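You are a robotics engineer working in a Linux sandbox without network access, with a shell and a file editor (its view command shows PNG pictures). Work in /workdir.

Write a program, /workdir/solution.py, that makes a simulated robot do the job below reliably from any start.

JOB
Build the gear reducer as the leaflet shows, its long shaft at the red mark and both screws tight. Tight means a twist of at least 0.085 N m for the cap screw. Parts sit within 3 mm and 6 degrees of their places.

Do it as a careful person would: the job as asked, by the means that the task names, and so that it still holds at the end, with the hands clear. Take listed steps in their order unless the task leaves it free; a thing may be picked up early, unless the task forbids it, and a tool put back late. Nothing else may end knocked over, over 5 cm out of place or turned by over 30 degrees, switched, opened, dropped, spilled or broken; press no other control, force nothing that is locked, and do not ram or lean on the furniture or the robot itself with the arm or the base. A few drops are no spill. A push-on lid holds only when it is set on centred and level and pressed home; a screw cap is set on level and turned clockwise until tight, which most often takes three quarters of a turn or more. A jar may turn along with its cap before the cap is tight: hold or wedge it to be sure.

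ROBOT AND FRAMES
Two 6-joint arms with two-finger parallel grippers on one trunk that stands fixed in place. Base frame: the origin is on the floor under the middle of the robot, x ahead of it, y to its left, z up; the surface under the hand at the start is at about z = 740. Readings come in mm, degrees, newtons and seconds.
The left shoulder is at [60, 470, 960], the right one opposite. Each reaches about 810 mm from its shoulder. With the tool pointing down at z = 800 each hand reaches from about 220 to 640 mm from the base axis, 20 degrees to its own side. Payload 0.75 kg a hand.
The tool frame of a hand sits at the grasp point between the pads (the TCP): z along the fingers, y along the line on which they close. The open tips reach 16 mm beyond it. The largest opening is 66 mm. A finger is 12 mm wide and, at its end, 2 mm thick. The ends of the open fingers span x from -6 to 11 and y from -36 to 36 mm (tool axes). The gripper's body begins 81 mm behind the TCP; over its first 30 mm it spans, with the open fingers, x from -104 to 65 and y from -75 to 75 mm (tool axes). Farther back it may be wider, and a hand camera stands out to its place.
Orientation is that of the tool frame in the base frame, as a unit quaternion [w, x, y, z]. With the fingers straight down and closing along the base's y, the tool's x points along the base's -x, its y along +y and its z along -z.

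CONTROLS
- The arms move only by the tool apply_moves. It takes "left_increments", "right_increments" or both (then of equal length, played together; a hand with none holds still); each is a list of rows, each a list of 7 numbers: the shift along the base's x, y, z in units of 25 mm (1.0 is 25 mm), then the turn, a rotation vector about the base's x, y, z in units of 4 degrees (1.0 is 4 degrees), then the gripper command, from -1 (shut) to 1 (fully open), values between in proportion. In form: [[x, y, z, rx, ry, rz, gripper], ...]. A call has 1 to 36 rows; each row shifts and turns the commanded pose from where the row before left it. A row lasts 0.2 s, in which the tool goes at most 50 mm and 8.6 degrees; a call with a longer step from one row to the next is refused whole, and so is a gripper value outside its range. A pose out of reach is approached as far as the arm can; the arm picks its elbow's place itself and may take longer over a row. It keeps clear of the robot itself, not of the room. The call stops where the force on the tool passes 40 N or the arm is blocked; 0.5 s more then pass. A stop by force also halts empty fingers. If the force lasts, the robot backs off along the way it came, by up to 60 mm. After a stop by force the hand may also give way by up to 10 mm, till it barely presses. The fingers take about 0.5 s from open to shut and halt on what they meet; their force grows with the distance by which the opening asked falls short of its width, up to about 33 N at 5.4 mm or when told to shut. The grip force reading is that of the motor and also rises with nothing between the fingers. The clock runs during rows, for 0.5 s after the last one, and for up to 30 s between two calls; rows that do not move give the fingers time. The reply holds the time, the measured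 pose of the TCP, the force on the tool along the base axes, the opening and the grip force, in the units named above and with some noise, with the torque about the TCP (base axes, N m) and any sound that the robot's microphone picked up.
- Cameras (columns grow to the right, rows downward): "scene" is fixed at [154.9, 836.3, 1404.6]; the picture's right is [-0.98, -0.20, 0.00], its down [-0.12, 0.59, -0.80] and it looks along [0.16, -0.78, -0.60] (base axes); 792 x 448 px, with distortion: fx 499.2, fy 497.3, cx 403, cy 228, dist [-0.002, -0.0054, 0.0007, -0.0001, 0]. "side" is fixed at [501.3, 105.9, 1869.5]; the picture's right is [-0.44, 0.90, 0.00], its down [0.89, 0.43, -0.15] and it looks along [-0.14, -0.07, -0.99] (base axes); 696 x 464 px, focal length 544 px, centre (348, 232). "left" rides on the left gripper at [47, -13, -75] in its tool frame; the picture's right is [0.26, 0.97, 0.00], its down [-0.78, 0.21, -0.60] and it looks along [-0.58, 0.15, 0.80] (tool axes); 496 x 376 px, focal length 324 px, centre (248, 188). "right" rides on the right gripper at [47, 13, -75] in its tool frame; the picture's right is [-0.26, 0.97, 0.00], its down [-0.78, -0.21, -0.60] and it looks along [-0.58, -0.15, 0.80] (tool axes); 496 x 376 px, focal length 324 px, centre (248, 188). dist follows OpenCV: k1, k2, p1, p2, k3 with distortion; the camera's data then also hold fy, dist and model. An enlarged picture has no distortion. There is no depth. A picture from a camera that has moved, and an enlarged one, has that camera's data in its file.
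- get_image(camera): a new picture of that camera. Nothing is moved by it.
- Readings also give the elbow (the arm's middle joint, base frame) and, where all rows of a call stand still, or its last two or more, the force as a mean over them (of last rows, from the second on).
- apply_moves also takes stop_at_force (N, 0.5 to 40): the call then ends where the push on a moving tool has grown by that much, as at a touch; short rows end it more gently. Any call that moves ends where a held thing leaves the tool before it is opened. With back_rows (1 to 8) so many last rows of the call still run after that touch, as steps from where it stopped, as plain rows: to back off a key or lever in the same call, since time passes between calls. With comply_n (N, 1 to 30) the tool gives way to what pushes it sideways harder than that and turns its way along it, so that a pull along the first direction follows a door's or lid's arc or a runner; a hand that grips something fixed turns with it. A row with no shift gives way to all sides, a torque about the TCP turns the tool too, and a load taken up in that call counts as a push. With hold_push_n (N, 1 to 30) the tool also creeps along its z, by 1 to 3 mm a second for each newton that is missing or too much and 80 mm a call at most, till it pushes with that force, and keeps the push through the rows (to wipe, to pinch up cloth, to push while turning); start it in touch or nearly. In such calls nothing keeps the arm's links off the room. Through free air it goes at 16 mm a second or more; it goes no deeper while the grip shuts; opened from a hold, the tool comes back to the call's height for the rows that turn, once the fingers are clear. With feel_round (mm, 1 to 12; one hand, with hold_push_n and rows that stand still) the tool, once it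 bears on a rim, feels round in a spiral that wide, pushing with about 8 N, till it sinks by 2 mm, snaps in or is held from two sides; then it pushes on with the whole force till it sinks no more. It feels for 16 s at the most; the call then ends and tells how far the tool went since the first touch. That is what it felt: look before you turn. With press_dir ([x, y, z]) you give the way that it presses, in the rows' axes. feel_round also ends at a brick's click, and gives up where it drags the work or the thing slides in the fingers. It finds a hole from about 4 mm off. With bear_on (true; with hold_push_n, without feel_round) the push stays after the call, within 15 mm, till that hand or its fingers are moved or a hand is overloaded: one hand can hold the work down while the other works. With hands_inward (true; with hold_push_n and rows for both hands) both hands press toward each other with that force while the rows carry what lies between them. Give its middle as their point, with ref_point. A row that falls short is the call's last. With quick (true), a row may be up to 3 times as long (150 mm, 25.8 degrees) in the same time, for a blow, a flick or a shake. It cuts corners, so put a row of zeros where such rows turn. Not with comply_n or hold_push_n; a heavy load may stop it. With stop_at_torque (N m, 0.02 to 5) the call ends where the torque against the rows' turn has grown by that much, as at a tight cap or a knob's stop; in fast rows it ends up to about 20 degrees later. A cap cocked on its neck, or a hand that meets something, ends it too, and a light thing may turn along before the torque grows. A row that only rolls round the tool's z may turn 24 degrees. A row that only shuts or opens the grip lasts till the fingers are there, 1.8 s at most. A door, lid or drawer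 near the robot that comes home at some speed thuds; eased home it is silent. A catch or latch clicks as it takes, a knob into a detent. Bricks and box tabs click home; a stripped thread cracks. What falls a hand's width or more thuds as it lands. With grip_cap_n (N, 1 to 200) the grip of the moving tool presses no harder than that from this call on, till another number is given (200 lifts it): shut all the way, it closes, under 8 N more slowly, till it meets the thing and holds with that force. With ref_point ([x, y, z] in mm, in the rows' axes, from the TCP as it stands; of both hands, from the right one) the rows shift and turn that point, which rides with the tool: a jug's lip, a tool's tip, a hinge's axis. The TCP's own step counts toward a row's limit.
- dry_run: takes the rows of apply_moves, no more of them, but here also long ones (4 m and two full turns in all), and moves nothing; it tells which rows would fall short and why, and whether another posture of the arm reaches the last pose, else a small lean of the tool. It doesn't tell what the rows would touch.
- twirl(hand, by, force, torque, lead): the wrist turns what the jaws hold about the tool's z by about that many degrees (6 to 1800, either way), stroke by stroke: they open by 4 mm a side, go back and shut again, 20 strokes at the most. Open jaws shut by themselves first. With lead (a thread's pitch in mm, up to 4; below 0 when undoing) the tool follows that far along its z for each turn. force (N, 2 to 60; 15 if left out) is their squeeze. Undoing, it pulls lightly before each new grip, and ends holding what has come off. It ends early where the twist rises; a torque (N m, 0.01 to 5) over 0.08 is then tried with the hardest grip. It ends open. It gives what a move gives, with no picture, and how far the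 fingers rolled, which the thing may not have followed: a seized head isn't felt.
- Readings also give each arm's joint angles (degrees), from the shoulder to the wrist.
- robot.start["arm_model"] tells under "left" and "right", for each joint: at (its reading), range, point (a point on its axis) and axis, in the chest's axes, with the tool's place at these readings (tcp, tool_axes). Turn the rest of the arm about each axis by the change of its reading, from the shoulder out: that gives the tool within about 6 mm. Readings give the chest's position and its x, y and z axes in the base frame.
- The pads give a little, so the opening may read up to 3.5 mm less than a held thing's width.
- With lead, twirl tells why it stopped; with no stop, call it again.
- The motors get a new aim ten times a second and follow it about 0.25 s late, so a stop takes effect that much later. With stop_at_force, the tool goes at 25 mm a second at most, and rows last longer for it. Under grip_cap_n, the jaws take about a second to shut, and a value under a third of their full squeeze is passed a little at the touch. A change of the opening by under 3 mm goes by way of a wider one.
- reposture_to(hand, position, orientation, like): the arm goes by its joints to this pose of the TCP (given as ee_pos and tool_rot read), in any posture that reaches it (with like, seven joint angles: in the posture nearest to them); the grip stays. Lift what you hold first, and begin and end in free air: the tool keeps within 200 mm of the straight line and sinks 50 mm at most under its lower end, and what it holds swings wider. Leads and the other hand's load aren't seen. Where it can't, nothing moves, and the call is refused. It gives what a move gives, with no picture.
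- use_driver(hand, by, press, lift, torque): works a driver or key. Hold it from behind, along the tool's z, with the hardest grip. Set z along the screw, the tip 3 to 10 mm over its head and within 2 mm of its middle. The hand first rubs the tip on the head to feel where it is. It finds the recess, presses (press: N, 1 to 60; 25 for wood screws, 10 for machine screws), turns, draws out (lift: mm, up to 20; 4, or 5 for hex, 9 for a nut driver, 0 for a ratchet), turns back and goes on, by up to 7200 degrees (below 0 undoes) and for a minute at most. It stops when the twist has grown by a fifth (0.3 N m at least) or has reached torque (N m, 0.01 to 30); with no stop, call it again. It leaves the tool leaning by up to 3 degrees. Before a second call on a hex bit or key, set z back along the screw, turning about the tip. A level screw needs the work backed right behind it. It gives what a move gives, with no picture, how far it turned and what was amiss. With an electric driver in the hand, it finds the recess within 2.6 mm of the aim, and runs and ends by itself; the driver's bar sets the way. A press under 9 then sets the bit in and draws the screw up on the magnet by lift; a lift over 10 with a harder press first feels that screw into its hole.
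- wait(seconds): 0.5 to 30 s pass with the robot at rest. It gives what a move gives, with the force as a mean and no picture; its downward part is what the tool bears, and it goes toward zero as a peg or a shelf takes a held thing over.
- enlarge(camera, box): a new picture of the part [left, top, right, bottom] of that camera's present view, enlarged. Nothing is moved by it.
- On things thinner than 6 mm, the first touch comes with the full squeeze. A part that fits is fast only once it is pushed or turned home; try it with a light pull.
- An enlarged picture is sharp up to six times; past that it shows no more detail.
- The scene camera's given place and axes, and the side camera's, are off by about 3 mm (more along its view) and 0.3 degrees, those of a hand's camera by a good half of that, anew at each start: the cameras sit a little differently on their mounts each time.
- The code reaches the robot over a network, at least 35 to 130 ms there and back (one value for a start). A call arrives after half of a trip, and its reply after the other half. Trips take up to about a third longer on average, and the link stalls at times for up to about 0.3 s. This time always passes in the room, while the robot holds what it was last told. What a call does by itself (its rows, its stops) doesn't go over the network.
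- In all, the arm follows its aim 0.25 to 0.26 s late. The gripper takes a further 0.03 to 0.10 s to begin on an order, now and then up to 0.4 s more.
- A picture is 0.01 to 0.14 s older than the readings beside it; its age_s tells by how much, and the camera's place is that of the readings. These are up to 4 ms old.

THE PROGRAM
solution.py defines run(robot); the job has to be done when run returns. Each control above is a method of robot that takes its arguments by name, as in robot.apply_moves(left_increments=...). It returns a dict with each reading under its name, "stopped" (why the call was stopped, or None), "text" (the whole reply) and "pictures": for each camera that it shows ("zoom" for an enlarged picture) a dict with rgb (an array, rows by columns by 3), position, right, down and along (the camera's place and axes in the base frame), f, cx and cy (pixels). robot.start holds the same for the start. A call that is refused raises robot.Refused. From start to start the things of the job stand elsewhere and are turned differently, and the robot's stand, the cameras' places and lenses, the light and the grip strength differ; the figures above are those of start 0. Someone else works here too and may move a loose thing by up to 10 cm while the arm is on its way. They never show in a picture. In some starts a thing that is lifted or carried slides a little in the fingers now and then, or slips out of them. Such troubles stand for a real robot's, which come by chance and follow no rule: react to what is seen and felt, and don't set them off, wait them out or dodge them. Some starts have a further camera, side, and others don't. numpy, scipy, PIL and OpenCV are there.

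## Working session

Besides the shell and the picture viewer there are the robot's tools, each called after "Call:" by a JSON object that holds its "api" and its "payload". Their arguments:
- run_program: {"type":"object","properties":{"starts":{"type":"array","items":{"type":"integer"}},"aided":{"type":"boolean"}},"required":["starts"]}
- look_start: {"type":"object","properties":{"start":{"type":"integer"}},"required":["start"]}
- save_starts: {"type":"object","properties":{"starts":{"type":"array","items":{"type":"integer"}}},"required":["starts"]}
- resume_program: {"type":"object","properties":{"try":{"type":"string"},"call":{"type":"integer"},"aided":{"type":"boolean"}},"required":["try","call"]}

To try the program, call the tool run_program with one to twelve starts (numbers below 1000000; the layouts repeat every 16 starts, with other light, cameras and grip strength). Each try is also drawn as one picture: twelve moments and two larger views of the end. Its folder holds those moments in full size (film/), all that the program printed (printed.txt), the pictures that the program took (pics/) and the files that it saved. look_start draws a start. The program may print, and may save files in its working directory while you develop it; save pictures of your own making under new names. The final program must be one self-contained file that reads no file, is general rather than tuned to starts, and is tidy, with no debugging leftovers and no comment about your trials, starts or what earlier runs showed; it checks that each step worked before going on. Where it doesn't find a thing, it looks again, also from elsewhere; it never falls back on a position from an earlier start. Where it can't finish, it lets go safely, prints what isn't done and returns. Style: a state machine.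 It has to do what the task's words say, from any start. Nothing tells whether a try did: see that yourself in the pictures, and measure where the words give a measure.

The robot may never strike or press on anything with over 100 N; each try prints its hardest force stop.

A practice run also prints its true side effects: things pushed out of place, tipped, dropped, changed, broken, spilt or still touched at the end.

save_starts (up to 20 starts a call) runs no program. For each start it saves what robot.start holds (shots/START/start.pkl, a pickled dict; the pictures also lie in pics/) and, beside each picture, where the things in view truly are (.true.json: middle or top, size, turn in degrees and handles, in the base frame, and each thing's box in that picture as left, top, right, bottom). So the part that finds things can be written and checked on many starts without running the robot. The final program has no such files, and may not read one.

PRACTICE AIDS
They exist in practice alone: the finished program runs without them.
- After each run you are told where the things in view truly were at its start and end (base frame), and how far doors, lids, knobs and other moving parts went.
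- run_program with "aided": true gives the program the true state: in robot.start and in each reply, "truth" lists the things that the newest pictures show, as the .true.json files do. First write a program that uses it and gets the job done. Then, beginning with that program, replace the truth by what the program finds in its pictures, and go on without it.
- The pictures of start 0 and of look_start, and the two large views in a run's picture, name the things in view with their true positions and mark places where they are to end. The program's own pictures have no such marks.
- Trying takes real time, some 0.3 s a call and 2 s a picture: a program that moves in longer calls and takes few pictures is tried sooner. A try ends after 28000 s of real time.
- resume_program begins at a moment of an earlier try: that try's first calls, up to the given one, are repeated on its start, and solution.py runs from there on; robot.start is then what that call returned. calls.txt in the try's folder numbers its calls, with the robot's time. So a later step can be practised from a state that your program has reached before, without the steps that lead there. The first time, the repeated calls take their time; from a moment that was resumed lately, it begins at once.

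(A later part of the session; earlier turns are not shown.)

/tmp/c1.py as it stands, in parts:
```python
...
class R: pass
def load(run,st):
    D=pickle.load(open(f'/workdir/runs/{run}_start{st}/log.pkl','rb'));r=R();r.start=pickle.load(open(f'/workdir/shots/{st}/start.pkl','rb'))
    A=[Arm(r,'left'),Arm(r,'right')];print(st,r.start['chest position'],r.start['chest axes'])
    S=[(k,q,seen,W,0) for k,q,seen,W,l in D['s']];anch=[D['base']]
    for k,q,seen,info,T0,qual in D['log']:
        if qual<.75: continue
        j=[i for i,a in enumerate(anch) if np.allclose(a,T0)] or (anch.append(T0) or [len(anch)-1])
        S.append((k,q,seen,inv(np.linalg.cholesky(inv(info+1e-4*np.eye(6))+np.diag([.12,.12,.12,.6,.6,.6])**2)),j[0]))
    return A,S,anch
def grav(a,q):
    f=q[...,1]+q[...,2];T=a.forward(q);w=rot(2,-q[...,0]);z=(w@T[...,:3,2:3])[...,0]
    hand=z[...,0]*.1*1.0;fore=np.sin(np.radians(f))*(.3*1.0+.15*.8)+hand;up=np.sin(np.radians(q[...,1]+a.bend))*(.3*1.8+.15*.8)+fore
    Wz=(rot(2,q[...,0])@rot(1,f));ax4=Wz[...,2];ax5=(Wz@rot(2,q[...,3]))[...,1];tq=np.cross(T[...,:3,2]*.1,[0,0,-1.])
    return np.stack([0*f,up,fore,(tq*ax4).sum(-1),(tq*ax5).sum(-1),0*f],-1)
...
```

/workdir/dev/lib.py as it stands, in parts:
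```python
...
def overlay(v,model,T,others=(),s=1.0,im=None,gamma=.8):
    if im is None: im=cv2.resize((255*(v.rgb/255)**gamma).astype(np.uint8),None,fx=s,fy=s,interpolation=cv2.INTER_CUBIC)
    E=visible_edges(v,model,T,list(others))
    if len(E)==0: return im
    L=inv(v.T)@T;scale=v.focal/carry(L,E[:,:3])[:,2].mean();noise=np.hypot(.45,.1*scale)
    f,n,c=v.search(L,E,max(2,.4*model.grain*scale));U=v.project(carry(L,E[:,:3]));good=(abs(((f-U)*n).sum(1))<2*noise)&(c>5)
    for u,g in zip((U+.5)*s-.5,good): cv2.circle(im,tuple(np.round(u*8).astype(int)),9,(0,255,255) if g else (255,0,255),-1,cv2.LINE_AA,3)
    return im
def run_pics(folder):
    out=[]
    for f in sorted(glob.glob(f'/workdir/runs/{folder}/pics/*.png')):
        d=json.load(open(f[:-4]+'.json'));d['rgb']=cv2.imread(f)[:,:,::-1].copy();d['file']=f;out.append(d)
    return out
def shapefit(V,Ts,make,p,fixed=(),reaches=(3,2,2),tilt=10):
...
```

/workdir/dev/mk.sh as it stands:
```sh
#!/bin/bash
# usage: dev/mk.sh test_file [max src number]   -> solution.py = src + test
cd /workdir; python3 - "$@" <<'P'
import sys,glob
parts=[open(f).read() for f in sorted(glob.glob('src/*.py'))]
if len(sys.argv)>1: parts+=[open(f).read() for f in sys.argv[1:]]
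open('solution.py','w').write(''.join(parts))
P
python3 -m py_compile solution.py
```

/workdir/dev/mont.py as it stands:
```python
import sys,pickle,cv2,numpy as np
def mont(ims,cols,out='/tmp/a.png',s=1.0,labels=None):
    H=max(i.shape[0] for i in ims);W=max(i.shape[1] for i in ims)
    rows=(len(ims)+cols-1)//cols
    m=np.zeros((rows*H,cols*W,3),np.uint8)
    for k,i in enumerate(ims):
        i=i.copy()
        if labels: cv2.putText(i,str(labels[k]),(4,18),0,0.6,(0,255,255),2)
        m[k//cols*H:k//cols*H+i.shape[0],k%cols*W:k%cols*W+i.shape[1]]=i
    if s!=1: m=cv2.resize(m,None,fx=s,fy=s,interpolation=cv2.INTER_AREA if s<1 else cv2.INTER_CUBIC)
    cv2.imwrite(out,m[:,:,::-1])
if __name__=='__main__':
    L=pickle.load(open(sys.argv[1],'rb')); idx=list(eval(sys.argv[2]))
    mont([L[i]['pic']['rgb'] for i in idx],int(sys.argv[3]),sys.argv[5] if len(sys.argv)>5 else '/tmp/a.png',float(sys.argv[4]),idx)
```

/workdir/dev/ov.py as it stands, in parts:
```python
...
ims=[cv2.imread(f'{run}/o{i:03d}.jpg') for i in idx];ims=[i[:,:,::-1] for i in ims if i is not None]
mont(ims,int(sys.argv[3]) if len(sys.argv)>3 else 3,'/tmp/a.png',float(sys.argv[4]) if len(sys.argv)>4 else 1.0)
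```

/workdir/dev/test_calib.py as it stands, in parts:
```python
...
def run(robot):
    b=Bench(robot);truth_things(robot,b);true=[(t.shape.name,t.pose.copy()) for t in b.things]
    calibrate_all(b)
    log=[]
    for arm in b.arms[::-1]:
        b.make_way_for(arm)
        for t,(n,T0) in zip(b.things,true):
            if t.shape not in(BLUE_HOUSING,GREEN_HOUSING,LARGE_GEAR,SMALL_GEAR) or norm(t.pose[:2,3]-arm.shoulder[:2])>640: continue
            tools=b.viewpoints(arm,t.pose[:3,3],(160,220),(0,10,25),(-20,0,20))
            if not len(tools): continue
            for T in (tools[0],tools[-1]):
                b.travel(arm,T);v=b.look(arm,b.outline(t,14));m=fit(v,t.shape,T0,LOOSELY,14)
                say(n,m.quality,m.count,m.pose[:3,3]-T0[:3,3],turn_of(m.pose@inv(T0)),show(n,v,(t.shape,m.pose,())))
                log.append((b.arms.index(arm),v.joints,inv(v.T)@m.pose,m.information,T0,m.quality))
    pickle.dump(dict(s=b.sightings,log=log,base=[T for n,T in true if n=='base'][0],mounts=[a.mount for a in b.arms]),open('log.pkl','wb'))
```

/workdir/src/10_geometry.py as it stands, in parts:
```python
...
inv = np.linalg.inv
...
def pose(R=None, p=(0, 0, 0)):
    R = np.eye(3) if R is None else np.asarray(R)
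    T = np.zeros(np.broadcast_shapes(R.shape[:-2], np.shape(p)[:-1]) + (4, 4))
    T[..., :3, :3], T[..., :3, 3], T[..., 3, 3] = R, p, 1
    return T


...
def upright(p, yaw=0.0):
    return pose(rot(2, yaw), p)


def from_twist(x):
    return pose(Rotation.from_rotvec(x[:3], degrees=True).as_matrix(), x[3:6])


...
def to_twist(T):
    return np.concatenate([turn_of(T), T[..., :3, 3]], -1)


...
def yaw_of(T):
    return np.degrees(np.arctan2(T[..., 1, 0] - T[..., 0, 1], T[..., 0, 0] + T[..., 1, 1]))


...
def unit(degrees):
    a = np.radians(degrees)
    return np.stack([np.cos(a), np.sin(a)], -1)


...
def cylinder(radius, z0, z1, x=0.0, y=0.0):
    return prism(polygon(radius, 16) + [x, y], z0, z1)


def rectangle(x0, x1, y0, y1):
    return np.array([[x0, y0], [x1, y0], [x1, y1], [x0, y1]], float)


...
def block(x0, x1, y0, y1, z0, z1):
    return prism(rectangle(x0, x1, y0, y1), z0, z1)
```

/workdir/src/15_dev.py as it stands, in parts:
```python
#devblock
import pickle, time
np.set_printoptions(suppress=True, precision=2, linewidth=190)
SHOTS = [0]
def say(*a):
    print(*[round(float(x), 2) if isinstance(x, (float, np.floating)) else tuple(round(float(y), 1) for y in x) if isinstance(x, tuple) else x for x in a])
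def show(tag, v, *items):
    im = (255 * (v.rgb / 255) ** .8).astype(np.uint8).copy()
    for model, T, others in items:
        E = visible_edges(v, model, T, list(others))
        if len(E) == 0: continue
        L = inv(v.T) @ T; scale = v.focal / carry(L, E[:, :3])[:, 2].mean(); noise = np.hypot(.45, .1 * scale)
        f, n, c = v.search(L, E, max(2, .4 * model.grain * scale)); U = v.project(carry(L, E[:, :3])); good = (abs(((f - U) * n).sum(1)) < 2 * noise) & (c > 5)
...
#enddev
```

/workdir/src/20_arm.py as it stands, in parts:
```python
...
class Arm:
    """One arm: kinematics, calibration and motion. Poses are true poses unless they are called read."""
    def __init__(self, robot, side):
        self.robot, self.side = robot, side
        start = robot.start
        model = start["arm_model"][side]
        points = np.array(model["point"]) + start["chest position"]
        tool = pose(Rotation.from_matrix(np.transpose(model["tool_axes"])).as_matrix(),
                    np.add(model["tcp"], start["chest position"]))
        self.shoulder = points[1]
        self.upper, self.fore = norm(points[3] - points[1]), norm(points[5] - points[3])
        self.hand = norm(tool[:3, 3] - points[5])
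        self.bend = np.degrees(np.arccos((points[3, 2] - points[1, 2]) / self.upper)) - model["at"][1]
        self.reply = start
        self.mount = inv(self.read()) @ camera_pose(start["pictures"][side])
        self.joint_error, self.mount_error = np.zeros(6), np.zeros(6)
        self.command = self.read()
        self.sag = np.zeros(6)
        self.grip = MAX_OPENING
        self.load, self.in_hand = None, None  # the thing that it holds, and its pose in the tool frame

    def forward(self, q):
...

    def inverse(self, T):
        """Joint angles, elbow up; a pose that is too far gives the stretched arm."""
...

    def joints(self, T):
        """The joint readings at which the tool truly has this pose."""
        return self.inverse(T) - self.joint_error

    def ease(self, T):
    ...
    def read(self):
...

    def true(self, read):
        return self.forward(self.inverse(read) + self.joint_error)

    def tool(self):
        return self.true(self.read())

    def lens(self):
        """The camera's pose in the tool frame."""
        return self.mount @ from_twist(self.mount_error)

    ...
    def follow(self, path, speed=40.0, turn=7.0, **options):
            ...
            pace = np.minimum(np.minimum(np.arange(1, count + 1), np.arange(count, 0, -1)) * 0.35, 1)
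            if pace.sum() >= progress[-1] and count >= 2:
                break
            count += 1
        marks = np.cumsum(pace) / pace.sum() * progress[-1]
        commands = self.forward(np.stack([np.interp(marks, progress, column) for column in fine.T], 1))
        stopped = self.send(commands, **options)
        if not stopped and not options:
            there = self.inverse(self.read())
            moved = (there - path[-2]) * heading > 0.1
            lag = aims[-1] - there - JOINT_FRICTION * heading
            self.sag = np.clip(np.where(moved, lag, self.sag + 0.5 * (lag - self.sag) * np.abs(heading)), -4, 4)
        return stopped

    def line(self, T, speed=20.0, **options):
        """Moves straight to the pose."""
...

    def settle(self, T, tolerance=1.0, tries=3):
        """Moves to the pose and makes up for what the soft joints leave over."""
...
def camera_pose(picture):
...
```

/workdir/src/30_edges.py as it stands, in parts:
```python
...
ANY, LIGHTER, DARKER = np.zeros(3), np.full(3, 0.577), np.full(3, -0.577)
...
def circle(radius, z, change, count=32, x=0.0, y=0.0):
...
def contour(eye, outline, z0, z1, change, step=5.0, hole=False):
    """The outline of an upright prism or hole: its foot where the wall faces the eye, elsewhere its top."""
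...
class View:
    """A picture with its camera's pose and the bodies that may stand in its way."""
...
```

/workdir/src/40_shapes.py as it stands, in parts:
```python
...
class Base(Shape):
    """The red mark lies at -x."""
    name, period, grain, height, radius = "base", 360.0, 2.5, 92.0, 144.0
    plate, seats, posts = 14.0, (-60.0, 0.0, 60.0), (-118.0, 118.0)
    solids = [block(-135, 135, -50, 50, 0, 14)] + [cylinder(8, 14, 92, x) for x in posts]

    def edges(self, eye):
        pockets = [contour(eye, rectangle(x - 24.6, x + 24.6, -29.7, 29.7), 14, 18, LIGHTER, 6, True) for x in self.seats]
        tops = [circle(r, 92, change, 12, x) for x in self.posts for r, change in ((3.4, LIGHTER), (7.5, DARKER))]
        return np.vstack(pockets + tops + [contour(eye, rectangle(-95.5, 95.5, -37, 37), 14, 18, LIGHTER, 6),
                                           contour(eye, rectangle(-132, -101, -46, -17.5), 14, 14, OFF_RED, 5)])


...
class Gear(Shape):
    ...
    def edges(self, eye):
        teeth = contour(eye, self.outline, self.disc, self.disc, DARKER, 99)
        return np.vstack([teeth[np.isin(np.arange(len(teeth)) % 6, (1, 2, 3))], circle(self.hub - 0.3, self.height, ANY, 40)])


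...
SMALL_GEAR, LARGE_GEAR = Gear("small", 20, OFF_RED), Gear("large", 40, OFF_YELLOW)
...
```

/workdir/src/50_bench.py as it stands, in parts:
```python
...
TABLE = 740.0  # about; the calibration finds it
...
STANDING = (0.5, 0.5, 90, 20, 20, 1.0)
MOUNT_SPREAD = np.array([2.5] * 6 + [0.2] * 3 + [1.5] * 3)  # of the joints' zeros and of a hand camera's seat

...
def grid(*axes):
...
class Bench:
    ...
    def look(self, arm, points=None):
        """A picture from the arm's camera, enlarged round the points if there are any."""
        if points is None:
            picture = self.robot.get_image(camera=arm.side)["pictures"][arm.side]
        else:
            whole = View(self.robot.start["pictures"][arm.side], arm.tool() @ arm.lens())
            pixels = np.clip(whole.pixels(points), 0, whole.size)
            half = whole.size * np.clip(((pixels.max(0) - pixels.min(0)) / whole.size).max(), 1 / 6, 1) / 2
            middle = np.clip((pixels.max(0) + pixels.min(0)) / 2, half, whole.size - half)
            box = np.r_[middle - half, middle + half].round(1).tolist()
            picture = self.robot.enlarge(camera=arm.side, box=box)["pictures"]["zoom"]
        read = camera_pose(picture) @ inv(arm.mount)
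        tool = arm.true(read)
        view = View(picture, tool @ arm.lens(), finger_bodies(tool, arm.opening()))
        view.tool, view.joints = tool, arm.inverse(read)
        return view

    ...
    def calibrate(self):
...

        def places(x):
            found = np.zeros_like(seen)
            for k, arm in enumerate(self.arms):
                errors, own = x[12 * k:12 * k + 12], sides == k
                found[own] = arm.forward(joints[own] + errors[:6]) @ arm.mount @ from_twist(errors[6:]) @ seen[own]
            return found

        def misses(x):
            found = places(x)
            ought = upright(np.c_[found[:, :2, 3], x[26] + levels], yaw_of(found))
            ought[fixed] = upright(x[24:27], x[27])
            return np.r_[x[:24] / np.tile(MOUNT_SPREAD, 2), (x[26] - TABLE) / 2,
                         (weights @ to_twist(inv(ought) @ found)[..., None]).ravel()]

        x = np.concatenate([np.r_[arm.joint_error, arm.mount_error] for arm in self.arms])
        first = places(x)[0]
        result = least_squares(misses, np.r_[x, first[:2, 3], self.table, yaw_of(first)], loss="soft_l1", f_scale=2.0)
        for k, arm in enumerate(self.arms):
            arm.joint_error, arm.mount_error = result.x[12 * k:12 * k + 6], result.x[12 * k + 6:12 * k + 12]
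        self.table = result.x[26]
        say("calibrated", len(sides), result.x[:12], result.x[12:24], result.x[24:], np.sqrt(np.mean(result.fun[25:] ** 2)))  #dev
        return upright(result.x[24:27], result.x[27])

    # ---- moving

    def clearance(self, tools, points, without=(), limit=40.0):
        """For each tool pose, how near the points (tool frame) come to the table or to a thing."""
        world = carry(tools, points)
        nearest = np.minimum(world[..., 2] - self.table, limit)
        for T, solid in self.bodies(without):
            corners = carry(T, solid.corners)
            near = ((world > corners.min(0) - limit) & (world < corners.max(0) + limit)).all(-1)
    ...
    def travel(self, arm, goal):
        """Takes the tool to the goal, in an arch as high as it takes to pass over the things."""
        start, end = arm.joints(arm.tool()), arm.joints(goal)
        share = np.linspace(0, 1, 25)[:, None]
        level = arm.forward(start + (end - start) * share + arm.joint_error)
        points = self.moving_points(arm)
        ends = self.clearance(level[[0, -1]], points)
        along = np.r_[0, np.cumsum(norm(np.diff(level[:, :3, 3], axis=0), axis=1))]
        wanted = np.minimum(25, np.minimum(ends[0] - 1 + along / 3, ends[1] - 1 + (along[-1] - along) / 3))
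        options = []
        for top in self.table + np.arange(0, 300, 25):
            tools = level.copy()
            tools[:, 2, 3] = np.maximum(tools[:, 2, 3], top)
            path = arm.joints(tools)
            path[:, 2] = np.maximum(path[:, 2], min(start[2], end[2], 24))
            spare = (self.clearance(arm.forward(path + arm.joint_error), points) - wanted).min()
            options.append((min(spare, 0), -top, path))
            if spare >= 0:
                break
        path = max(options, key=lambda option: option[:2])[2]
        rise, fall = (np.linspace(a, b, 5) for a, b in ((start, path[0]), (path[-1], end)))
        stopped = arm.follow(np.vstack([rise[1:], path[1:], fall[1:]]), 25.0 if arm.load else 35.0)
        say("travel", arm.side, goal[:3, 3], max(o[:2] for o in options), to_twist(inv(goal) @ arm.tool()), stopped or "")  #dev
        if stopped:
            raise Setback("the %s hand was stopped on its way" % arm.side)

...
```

```bash
cd /workdir; head -c 600 runs/011_start0/calls.txt; ls runs/011_start0 | grep -v jpg; python3 - <<'E'
s=open('src/40_shapes.py').read()
s=s.replace("plate, seats, posts = 14.0,","plate, seats, posts = 15.0,").replace("solids = [block(-135, 135, -50, 50, 0, 14)] + [cylinder(8, 14, 92, x)","solids = [block(-135, 135, -50, 50, 0, 15)] + [cylinder(8, 15, 92, x)")
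s=s.replace("rectangle(x - 24.6, x + 24.6, -29.7, 29.7), 14, 18","rectangle(x - 24.7, x + 24.7, -29.75, 29.75), 15, 18").replace("((3.4, LIGHTER), (7.5, DARKER))","((2.7, LIGHTER), (7.85, DARKER))")
s=s.replace("rectangle(-95.5, 95.5, -37, 37), 14, 18","rectangle(-95.4, 95.4, -36.85, 36.85), 15, 18").replace("rectangle(-132, -101, -46, -17.5), 14, 14","rectangle(-131.1, -101.1, -46, -18), 15.2, 15.2")
open('src/40_shapes.py','w').write(s)
s=open('src/20_arm.py').read()
s=s.replace('''        self.joint_error, self.mount_error = np.zeros(6), np.zeros(6)
''','''        self.errors = np.zeros(18)  # of the joints' zeros, the camera's seat and the arm's own seat
''')
s=s.replace('''    def joints(self, T):
        """The joint readings at which the tool truly has this pose."""
        return self.inverse(T) - self.joint_error
''','''    def stand(self):
        return pose(p=self.shoulder) @ from_twist(self.errors[12:]) @ pose(p=-self.shoulder)

    def at(self, q):
        """The tool's true pose at these joint readings."""
        return self.stand() @ self.forward(q + self.errors[:6])

    def joints(self, T):
        """The joint readings at which the tool truly has this pose."""
        return self.inverse(inv(self.stand()) @ T) - self.errors[:6]
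''')
s=s.replace('''    def true(self, read):
        return self.forward(self.inverse(read) + self.joint_error)

    def tool(self):
        return self.true(self.read())
''','''    def tool(self):
        return self.at(self.inverse(self.read()))
''').replace("from_twist(self.mount_error)","from_twist(self.errors[6:12])")
s=s.replace('''            there = self.inverse(self.read())
''','''            there = self.inverse(self.read())
            MOVES.append((self.side, here, path, aims[-1], there, speed, self.load and self.load.shape.name))  #dev
''')
open('src/20_arm.py','w').write(s)
s=open('src/15_dev.py').read().replace("SHOTS = [0]","SHOTS = [0]; MOVES = []");open('src/15_dev.py','w').write(s)
s=open('src/50_bench.py').read()
s=s.replace('''MOUNT_SPREAD = np.array([2.5] * 6 + [0.2] * 3 + [1.5] * 3)  # of the joints' zeros and of a hand camera's seat''','''ERROR_SPREAD = np.array([1.5] * 3 + [2.5] * 3 + [0.2] * 3 + [1.5] * 3 + [0.5, 0.5, 0.1, 5, 5, 2])  # of Arm.errors''')
s=s.replace('''        read = camera_pose(picture) @ inv(arm.mount)
        tool = arm.true(read)
''','''        joints = arm.inverse(camera_pose(picture) @ inv(arm.mount))
        tool = arm.at(joints)
''').replace("tool, arm.inverse(read)","tool, joints")
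a=s.index("        def places(x):");b=s.index("    # ---- moving")
s=s[:a]+'''        def places(x):
            found = np.zeros_like(seen)
            for k, arm in enumerate(self.arms):
                arm.errors, own = x[18 * k:18 * k + 18], sides == k
                found[own] = arm.at(joints[own]) @ arm.lens() @ seen[own]
            return found

        def misses(x):
            found = places(x)
            ought = upright(np.c_[found[:, :2, 3], x[38] + levels], yaw_of(found))
            ought[fixed] = upright(x[36:39], x[39])
            return np.r_[x[:36] / np.tile(ERROR_SPREAD, 2), (x[38] - TABLE) / 2,
                         (weights @ to_twist(inv(ought) @ found)[..., None]).ravel()]

        x = np.concatenate([arm.errors for arm in self.arms])
        first = places(x)[0]
        x = least_squares(misses, np.r_[x, first[:2, 3], self.table, yaw_of(first)], loss="soft_l1", f_scale=2.0).x
        places(x)
        self.table = x[38]
        if len(sides) >= 12: say("calibrated", len(sides), x[:18], x[18:36], x[36:], np.sqrt(np.mean(misses(x)[37:] ** 2)))  #dev
        return upright(x[36:39], x[39])

'''+s[b:]
s=s.replace("level = arm.forward(start + (end - start) * share + arm.joint_error)","level = arm.at(start + (end - start) * share)").replace("arm.forward(path + arm.joint_error)","arm.at(path)")
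open('src/50_bench.py','w').write(s)
s=open('dev/test_calib.py').read().replace("mounts=[a.mount for a in b.arms]","moves=MOVES").replace("b.travel(arm,T);v=","b.travel(arm,T);arm.settle(T);v=")
open('dev/test_calib.py','w').write(s)
E
dev/mk.sh dev/test_calib.py
```

```text
1 3.7 s apply_moves
2 7.8 s apply_moves
3 11.6 s apply_moves
4 11.7 s enlarge
5 15.9 s apply_moves
6 16.0 s enlarge
7 18.8 s apply_moves
8 18.9 s enlarge
9 22.7 s apply_moves
10 22.8 s enlarge
11 25.4 s apply_moves
12 25.5 s enlarge
13 28.1 s apply_moves
14 28.2 s enlarge
15 31.0 s apply_moves
16 31.1 s enlarge
17 35.3 s apply_moves
18 40.1 s apply_moves
19 40.2 s enlarge
20 43.6 s apply_moves
21 43.7 s enlarge
22 45.8 s apply_moves
23 45.9 s enlarge
24 49.2 s apply_moves
25 49.3 s enlarge
26 52.0 s apply_moves
27 52.1 s enlarge
28 54.1 s apply_moves
29 54.2 s enlarge
30 57.4 s apply_moves
31 calls.txt
film
film.png
log.pkl
pics
printed.txt
solution.py
```

Call:
{"api": "run_program", "payload": {"starts": [9,3], "aided": true}}

```text
start 9: the program ran to its end; ended at 146 s after 102 calls; force stops 0; side effects: none; picture: runs/012_start9/film.png
truly, at the start (base frame, mm): reducer base middle [459.0, -141.0, 786.0], turned 59.0 degrees; flanged housing middle [303.0, 105.0, 751.0], turned -139.0 degrees; ball bearing middle [272.0, 307.0, 746.0], turned 7.0 degrees; long shaft middle [498.0, 131.0, 795.0], turned -83.0 degrees; flanged housing middle [259.0, 198.0, 750.0], turned 1.0 degrees; ball bearing middle [570.0, 146.0, 746.0], turned -159.0 degrees; short shaft middle [506.0, 71.0, 786.0], turned -83.0 degrees; flanged housing middle [268.0, 11.0, 751.0], turned -15.0 degrees; ball bearing middle [410.0, 299.0, 746.0], turned -70.0 degrees; stepped shaft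 middle [490.0, 190.0, 786.0], turned -83.0 degrees; small gear middle [406.0, -365.0, 751.0], turned -57.0 degrees; large gear middle [277.0, -370.0, 751.0], turned -66.0 degrees; small gear middle [368.0, -468.0, 751.0], turned -102.0 degrees; large gear middle [261.0, -565.0, 751.0], turned -58.0 degrees; bridge bar middle [258.0, -169.0, 757.0], turned -95.0 degrees; hand wheel middle [445.0, -510.0, 751.0], turned -162.0 degrees
truly, at the end (base frame, mm): reducer base middle [459.0, -141.0, 786.0], turned 59.0 degrees; flanged housing middle [303.0, 105.0, 751.0], turned -139.0 degrees; ball bearing middle [272.0, 307.0, 746.0], turned 7.0 degrees; long shaft middle [498.0, 131.0, 795.0], turned -83.0 degrees; flanged housing middle [259.0, 198.0, 750.0], turned 1.0 degrees; ball bearing middle [570.0, 146.0, 746.0], turned -159.0 degrees; short shaft middle [506.0, 71.0, 786.0], turned -83.0 degrees; flanged housing middle [268.0, 11.0, 751.0], turned -15.0 degrees; ball bearing middle [410.0, 299.0, 746.0], turned -70.0 degrees; stepped shaft middle [490.0, 190.0, 786.0], turned -83.0 degrees; small gear middle [406.0, -365.0, 751.0], turned -57.0 degrees; large gear middle [277.0, -370.0, 751.0], turned -66.0 degrees; small gear middle [368.0, -468.0, 751.0], turned -102.0 degrees; large gear middle [261.0, -565.0, 751.0], turned -58.0 degrees; bridge bar middle [258.0, -169.0, 757.0], turned -95.0 degrees; hand wheel middle [445.0, -510.0, 751.0], turned -162.0 degrees
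21 -0.03 -0.05 -0.06  0.78  0.21 -1.79  0.7  -0.63 -0.   -0.91 -0.3   1.36] [-0.23 -0.56 -0.4   0.87  1.73  1.79 -0.08 -0.09 -0.04 -0.29  1.16 -1.48 -0.1   0.71 -0.    0.91  0.3  -0.63] [ 455.1  -139.19  739.32   58.59] 0.78
travel right [292.92  72.87 867.91] (0.0, -739.3) [-1.05  2.81  0.85  8.78  1.26 21.82] 
blue housing 0.82 109 [-4.18  2.24 -1.59] [ 0.3  -0.07 -0.12] [o15]
travel right [290.35  21.93 842.15] (0.0, -739.3) [-0.67  0.14 -0.78 -1.66 -0.34 -0.06] 
blue housing 0.96 110 [-4.94  1.17 -0.93] [-0.29  0.27  0.04] [o16]
travel right [258.77   5.04 812.26] (0.0, -739.3) [ 0.88 -0.83  0.69  0.62 -1.95 -1.02] 
blue housing 0.89 114 [-3.86  2.79 -1.37] [ 0.48 -0.33  0.04] [o17]
travel right [254.67 -71.96 842.15] (0.0, -739.3) [-0.75 -0.61 -0.6  -6.23 -1.18 -2.19] 
blue housing 0.91 110 [-4.44  2.33 -0.64] [-0.16  0.1  -0.16] [o18]
travel right [ 395.49 -361.81  812.26] (0.0, -889.3) [ 0.82 -1.4   0.16 -4.17 -3.1  -2.25] 
small gear 0.63 63 [-3.1   1.84  0.61] [-0.64 -2.41  0.17] [o19]
travel right [ 357.49 -390.85  860.31] (0.0, -739.3) [-0.58 -0.59 -0.34 -3.99  0.49 -2.96] 
small gear 0.76 70 [-3.16  1.86 -1.46] [-0.45  1.27  0.22] [o20]
travel right [ 358.83 -461.95  812.26] (0.0, -739.3) [ 0.62 -0.3   0.    2.68 -1.31  1.26] 
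small gear 0.59 59 [-3.03  0.66  0.33] [-2.35  1.28 -1.07] [o21]
travel right [ 314.15 -478.98  860.31] (0.0, -739.3) [-0.4  -0.37 -0.81 -2.33 -1.91 -2.42] 
small gear 0.69 63 [-3.2   1.09 -0.73] [-0.81  1.36 -0.63] [o22]
travel right [ 363.3  -517.    993.32] (0.0, -739.3) [ 0.99  0.41  0.43 -0.74 -0.76  3.49] 
travel left [297.09 116.52 813.69] (0.0, -739.3) [ 0.86  0.97  0.67  6.48 -5.99  6.22] 
blue housing 0.78 98 [-2.73  1.4   0.05] [ 0.13 -0.08  0.24] [o23]
travel left [228.5  148.87 842.57] (0.0, -739.3) [ 1.96 -1.04  0.4  -4.18 -6.33 -5.46] 
blue housing 0.83 99 [-2.71  1.49  0.24] [0.04 0.09 0.2 ] [o24]
travel left [252.59 209.24 813.69] (0.0, -739.3) [ 0.25  1.28 -0.98  4.01  0.7   1.13] 
green housing 0.9 114 [-2.9   2.04  0.74] [-0.13 -0.08  0.02] [o25]
travel left [207.12 222.13 861.33] (0.0, -739.3) [ 0.43 -1.21  0.11 -3.41 -1.79 -3.26] 
green housing 0.72 89 [-2.37  2.27  0.1 ] [-0.14 -0.22  0.1 ] [o26]
travel left [264.02  23.32 813.69] (0.0, -739.3) [ 0.45  1.51 -0.73  6.76 -0.7  12.98] 
blue housing 0.83 105 [-3.54  2.12 -0.49] [-0.05  0.05 -0.15] [o27]
travel left [201.54  66.31 842.57] (0.0, -739.3) [ 1.09 -1.15  0.12 -5.76 -2.84 -6.27] 
blue housing 0.82 94 [-3.4   2.42  0.15] [0.13 0.08 0.01] [o28]

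start 3: the program ran to its end; ended at 140 s after 95 calls; force stops 0; side effects: none; picture: runs/012_start3/film.png
truly, at the start (base frame, mm): reducer base middle [522.0, -6.0, 786.0], turned -104.0 degrees; flanged housing middle [333.0, 271.0, 751.0], turned 170.0 degrees; ball bearing middle [392.0, 208.0, 746.0], turned -99.0 degrees; long shaft middle [548.0, 247.0, 795.0], turned -90.0 degrees; flanged housing middle [494.0, 412.0, 750.0], turned 77.0 degrees; ball bearing middle [297.0, 383.0, 746.0], turned -24.0 degrees; short shaft middle [547.0, 187.0, 786.0], turned -90.0 degrees; flanged housing middle [355.0, 129.0, 751.0], turned -80.0 degrees; ball bearing middle [416.0, 284.0, 746.0], turned 105.0 degrees; stepped shaft middle [548.0, 307.0, 786.0], turned -90.0 degrees; small gear middle [435.0, -223.0, 751.0], turned -123.0 degrees; large gear middle [313.0, -284.0, 751.0], turned 8.0 degrees; small gear middle [439.0, -328.0, 751.0], turned -150.0 degrees; large gear middle [343.0, -436.0, 751.0], turned 82.0 degrees; bridge bar middle [345.0, -87.0, 757.0], turned -86.0 degrees; hand wheel middle [508.0, -438.0, 751.0], turned 77.0 degrees
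truly, at the end (base frame, mm): reducer base middle [522.0, -6.0, 786.0], turned -104.0 degrees; flanged housing middle [333.0, 271.0, 751.0], turned 170.0 degrees; ball bearing middle [392.0, 208.0, 746.0], turned -99.0 degrees; long shaft middle [548.0, 247.0, 795.0], turned -90.0 degrees; flanged housing middle [494.0, 412.0, 750.0], turned 77.0 degrees; ball bearing middle [297.0, 383.0, 746.0], turned -24.0 degrees; short shaft middle [547.0, 187.0, 786.0], turned -90.0 degrees; flanged housing middle [355.0, 129.0, 751.0], turned -80.0 degrees; ball bearing middle [416.0, 284.0, 746.0], turned 105.0 degrees; stepped shaft middle [548.0, 307.0, 786.0], turned -90.0 degrees; small gear middle [435.0, -223.0, 751.0], turned -123.0 degrees; large gear middle [313.0, -284.0, 751.0], turned 8.0 degrees; small gear middle [439.0, -328.0, 751.0], turned -150.0 degrees; large gear middle [343.0, -436.0, 751.0], turned 82.0 degrees; bridge bar middle [345.0, -87.0, 757.0], turned -86.0 degrees; hand wheel middle [508.0, -438.0, 751.0], turned 77.0 degrees
9  0.01  0.02 -0.75 -0.07  0.91 -0.04 -0.34  0.    0.41  0.06  0.28] [-0.15  0.34  0.45 -0.94 -0.95 -0.86  0.02 -0.1  -0.08 -0.34 -0.25 -1.19 -0.08 -0.54 -0.   -0.41 -0.06  0.58] [ 525.54  -10.61  739.13 -104.36] 0.37
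travel right [ 423.41 -222.08  812.29] (0.0, -739.1) [ 2.24 -1.33  0.16 -0.02 -1.99  4.33] 
small gear 0.65 65 [ 3.04 -3.78 -0.55] [ 2.46 -1.42  0.74] [o15]
travel right [ 377.37 -284.85  841.98] (0.0, -739.1) [-0.98 -0.02 -0.18 -2.51  0.47 -3.27] 
small gear 0.59 51 [ 3.29 -3.18 -1.27] [1.77 0.65 0.57] [o16]
travel right [ 301.37 -283.68  812.29] (0.0, -739.1) [-0.62 -1.06 -0.36 -1.87  1.09  1.11] 
large gear 0.88 140 [ 1.85 -3.36 -0.16] [ 0.11  0.17 -0.99] [o17]
travel right [ 274.86 -324.39  860.25] (0.0, -739.1) [-0.73 -0.25  0.46 -3.87 -0.53 -5.05] 
large gear 0.82 132 [ 1.84 -3.43 -0.56] [-0.03  0.03 -0.97] [o18]
travel right [ 427.9  -324.52  812.29] (0.0, -739.1) [ 0.43 -1.05 -0.33  3.38  1.83  5.52] 
small gear 0.57 57 [ 0.57 -3.22 -0.36] [ 2.24  0.7  -0.3 ] [o19]
travel right [ 369.08 -375.51  841.98] (0.0, -739.1) [-1.02 -0.02 -0.2  -3.95  0.15 -3.47] 
small gear 0.62 53 [ 1.63 -2.76 -0.77] [ 1.82  0.52 -0.04] [o20]
travel right [ 333.04 -430.    812.29] (0.0, -739.1) [-1.06 -0.97 -0.19 -0.69  3.18 -1.31] 
large gear 0.88 141 [ 0.66 -3.49 -0.12] [ 0.06  0.06 -0.25] [o21]
travel right [ 309.29 -442.57  867.93] (0.0, -739.1) [-0.48  0.59 -0.31 -0.66 -0.75 -2.01] 
large gear 0.9 144 [ 0.84 -3.55 -0.43] [ 0.08  0.13 -0.21] [o22]
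travel right [ 363.1  -517.22  993.13] (0.0, -739.1) [ 0.54 -0.34  0.66 -0.41 -1.04  2.04] 
travel left [323.22 278.42 813.63] (0.0, -739.1) [ 0.55 -0.14  0.4   3.28 -2.37  1.88] 
blue housing 0.77 98 [ 5.23 -3.19 -0.98] [-0.07 -0.19 -0.72] [o23]
travel left [276.95 276.88 861.49] (0.0, -739.1) [ 0.55 -1.16  0.04 -3.35 -2.98 -5.2 ] 
blue housing 0.79 99 [ 5.66 -3.14 -0.6 ] [-0.02 -0.19 -0.99] [o24]
travel left [481.86 413.85 813.63] (0.0, -739.1) [ 0.3   0.76 -0.44  2.03  0.24  5.27] 
green housing 0.87 109 [ 4.91 -4.07  0.16] [-0.01 -0.07 -0.22] [o25]
travel left [413.07 384.08 842.99] (0.0, -739.1) [ 1.25 -0.94  0.43 -3.44 -4.21 -5.29] 
green housing 0.95 109 [ 5.49 -3.89 -0.03] [-0.   -0.07 -0.23] [o26]
travel left [347.14 138.44 813.63] (0.0, -739.1) [ 0.22  1.01 -0.76  3.15  0.93  5.74] 
blue housing 0.75 98 [ 4.58 -4.29 -1.07] [-0.19 -0.14 -0.66] [o27]
travel left [275.91 161.78 842.99] (0.0, -739.1) [ 1.17 -1.19 -0.08 -3.66 -3.73 -3.37] 
blue housing 0.79 92 [ 4.29 -4.1  -0.6 ] [ 0.09  0.05 -0.73] [o28]
```

```bash
cd /workdir; cat > /tmp/m1.py <<'E'
__name__='x';exec(open('/tmp/c1.py').read())
import matplotlib;matplotlib.use('Agg');import matplotlib.pyplot as plt
fig,ax=plt.subplots(4,6,figsize=(20,11));row=0
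for st in(9,3):
    M=pickle.load(open(f'/workdir/runs/012_start{st}/log.pkl','rb'))['moves'];r=R();r.start=pickle.load(open(f'/workdir/shots/{st}/start.pkl','rb'))
    for side in('left','right'):
        a=Arm(r,side);m=[x for x in M if x[0]==side]
        Q=np.array([x[4] for x in m]);lag=np.array([x[3]-x[4] for x in m]);last=np.array([x[4]-x[2][-2] if len(x[2])>3 else x[4]-x[1] for x in m]);big=np.array([len(x[2])>5 for x in m]);G=grav(a,Q)
        for j in range(6):
            X=G[:,j] if j in(1,2,3,4) else Q[:,j];mv=abs(last[:,j])>.06
            ax[row,j].scatter(X[big],lag[big,j],c=np.where(mv,np.sign(last[:,j]),0)[big],cmap='coolwarm',vmin=-1,vmax=1,edgecolors='k',s=60)
            ax[row,j].scatter(X[~big],lag[~big,j],c=np.where(mv,np.sign(last[:,j]),0)[~big],cmap='coolwarm',vmin=-1,vmax=1,marker='x');ax[row,j].set_title(f'{st} {side} j{j}');ax[row,j].grid()
        row+=1
plt.tight_layout();plt.savefig('/tmp/a.png',dpi=90)
E
python3 /tmp/m1.py || echo nomatplotlib
cat > /tmp/g1.py <<'E'
exec(open('/workdir/dev/lib.py').read())
def gear(n):
  def m(p,eye):
    a=np.arange(n)*360/n;d=np.degrees(1/n)
    out=np.stack([(n-2.5)*unit(a-p['w0']*d),n*unit(a-p['w1']*d),(n+p['add'])*unit(a-p['w2']*d),(n+p['add'])*unit(a+p['w2']*d),n*unit(a+p['w1']*d),(n-2.5)*unit(a+p['w0']*d)],1).reshape(-1,2)
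    return np.vstack([contour(eye,out,p['t'],p['t'],DARKER,99),circle(p['hub'],p['h'],ANY,40)]),[(np.eye(4),cylinder(14,10,21))]
  return m
for shape,n in((SMALL_GEAR,20),(LARGE_GEAR,40)):
  V=[];Ts=[]
  for st in(9,3):
    P=[p for p in run_pics(f'012_start{st}') if 'zoom' in p['file']][14:];D=pickle.load(open(f'/workdir/runs/012_start{st}/log.pkl','rb'))['log']
    names=[l.split('[')[0] for l in open(f'/workdir/runs/012_start{st}/printed.txt') if '[o' in l][14:]
    for p,d,nm in zip(P,D,names):
        if shape.name in nm:
            C=camera_pose(p);T=d[2].copy();v=View(p,np.eye(4));V.append(v);Ts.append(T)
  p,Ts=shapefit(V,Ts,gear(n),dict(w0=2,w1=1.4,w2=.55,add=2,t=10,hub=13.7,h=22),fixed=['t','add'],reaches=(4,3,2))
  if n==20: ims=[overlay(v,shape,T) for v,T in zip(V,Ts)][:3]
mont(ims,3,'/tmp/b.png',1.3)
E
python3 /tmp/g1.py
```

```text
nomatplotlib
{'w0': 2.9, 'w1': 0.77, 'w2': 0.97, 'add': 2.0, 't': 10.0, 'hub': 13.41, 'h': 22.09} med 0.26
{'w0': 7.29, 'w1': -2.32, 'w2': 2.64, 'add': 2.0, 't': 10.0, 'hub': 13.4, 'h': 22.34} med 0.28Traceback (most recent call last):
  File "/tmp/m1.py", line 2, in <module>
    import matplotlib;matplotlib.use('Agg');import matplotlib.pyplot as plt
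    ^^^^^^^^^^^^^^^^^
ModuleNotFoundError: No module named 'matplotlib'
```

View /tmp/a.png

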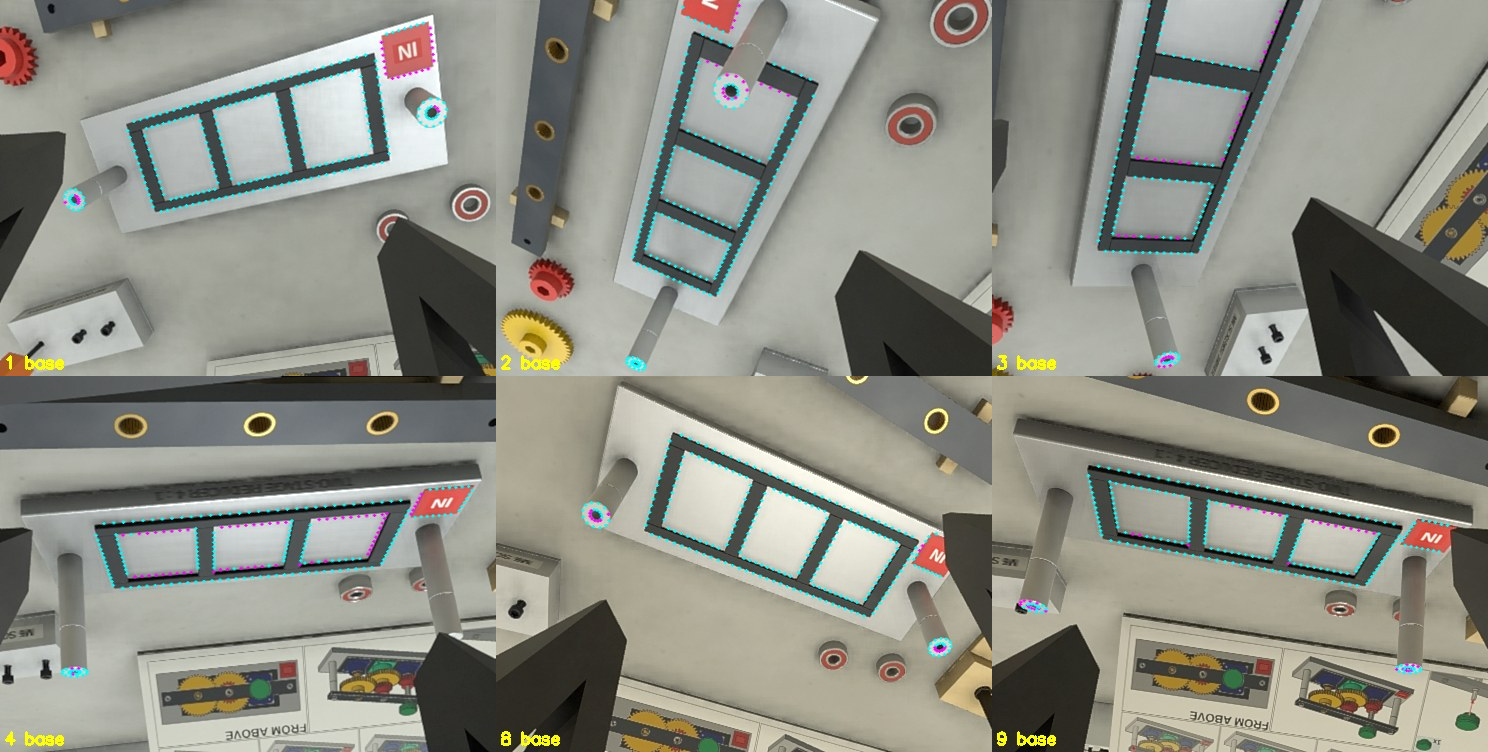

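View /tmp/b.png

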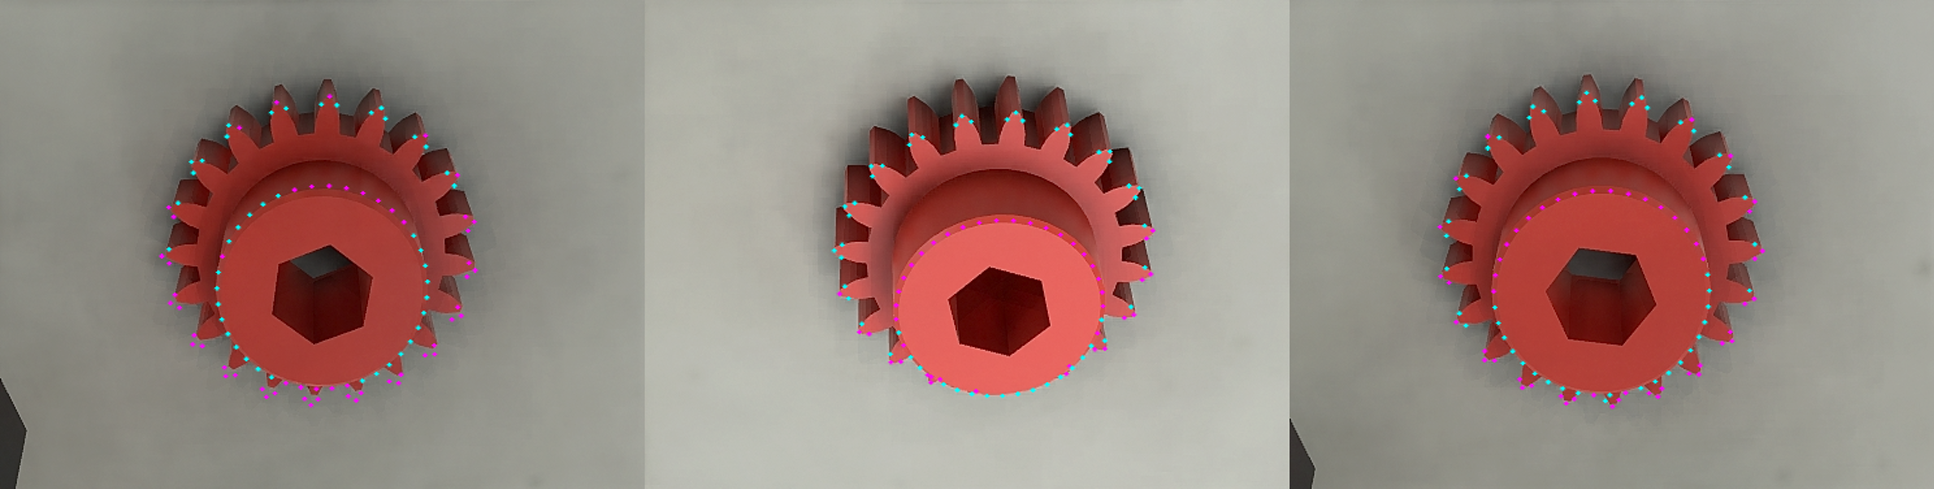

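```bash
cd /workdir; cat >> dev/lib.py <<'E'
def scatter(X,Y,C,title,w=320,h=240,big=None):
    im=np.full((h,w,3),255,np.uint8);x0,x1,y0,y1=min(X),max(X)+1e-6,min(Y),max(Y)+1e-6
    px=lambda x,y:(int(30+(x-x0)/(x1-x0)*(w-40)),int(h-20-(y-y0)/(y1-y0)*(h-45)))
    st=[s for s in(.05,.1,.2,.5,1,2,5,10,20,50,100) if (y1-y0)/s<9][0]
    for y in np.arange(np.ceil(y0/st),y1/st)*st: cv2.line(im,px(x0,y),px(x1,y),(215,215,215));cv2.putText(im,'%g'%round(y,2),(0,px(x0,y)[1]+4),0,.33,(0,0,0))
    for k,(x,y,c) in enumerate(zip(X,Y,C)): cv2.circle(im,px(x,y),4 if big is not None and big[k] else 2,{1:(220,0,0),-1:(0,0,220),0:(130,130,130)}[int(c)],1 if big is not None and big[k] else -1)
    cv2.putText(im,f'{title} x {x0:.2f}..{x1:.2f}',(30,14),0,.45,(0,0,0));return im
E
cat > /tmp/m1.py <<'E'
__name__='x';exec(open('/tmp/c1.py').read())
ims=[]
for st in(9,3):
    M=pickle.load(open(f'/workdir/runs/012_start{st}/log.pkl','rb'))['moves'];r=R();r.start=pickle.load(open(f'/workdir/shots/{st}/start.pkl','rb'))
    for side in('left','right'):
        a=Arm(r,side);m=[x for x in M if x[0]==side]
        Q=np.array([x[4] for x in m]);lag=np.array([x[3]-x[4] for x in m]);big=np.array([len(x[2])>5 for x in m]);G=grav(a,Q)
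        last=np.array([(x[2][-1]-x[2][-2] if abs(x[2][-1]-x[2][-2]).max()>.01 else x[2][-1]-x[2][-7]) if len(x[2])>5 else x[4]-x[1] for x in m])
        for j in range(6):
            X=G[:,j] if j in(1,2,3,4) else Q[:,j];mv=abs(last[:,j])>.06
            ims.append(scatter(X,lag[:,j],np.where(mv,np.sign(last[:,j]),0),f'{st}{side} j{j}',big=big))
mont(ims,6)
E
python3 /tmp/m1.py
sed -i "s/p\['t'\],p\['t'\],DARKER,99)/p['t'],p['t'],ANY,99)[np.arange(6*n)%6!=5]/; s/reaches=(4,3,2)/reaches=(3,2,2,1.5)/; s/hub=13.7/hub=13.4/; s/d\[2\].copy();/inv(C)@fit(View(p,C),shape,upright((C@d[2])[:3,3],yaw_of(C@d[2])),(3,3,9,9,9,9),2).pose;/" /tmp/g1.py
sed -i 's/self.disc, self.disc, DARKER, 99/self.disc, self.disc, ANY, 99/; s/circle(self.hub - 0.3, self.height, ANY, 40)/circle(self.hub - 0.6, self.height, ANY, 40)/' src/40_shapes.py; python3 /tmp/g1.py
```

```text
{'w0': 2.1, 'w1': 1.4, 'w2': 0.5, 'add': 2.0, 't': 10.0, 'hub': 13.43, 'h': 22.13} med 0.1
{'w0': 1.99, 'w1': 1.39, 'w2': 0.55, 'add': 2.0, 't': 10.0, 'hub': 13.43, 'h': 22.29} med 0.07
```

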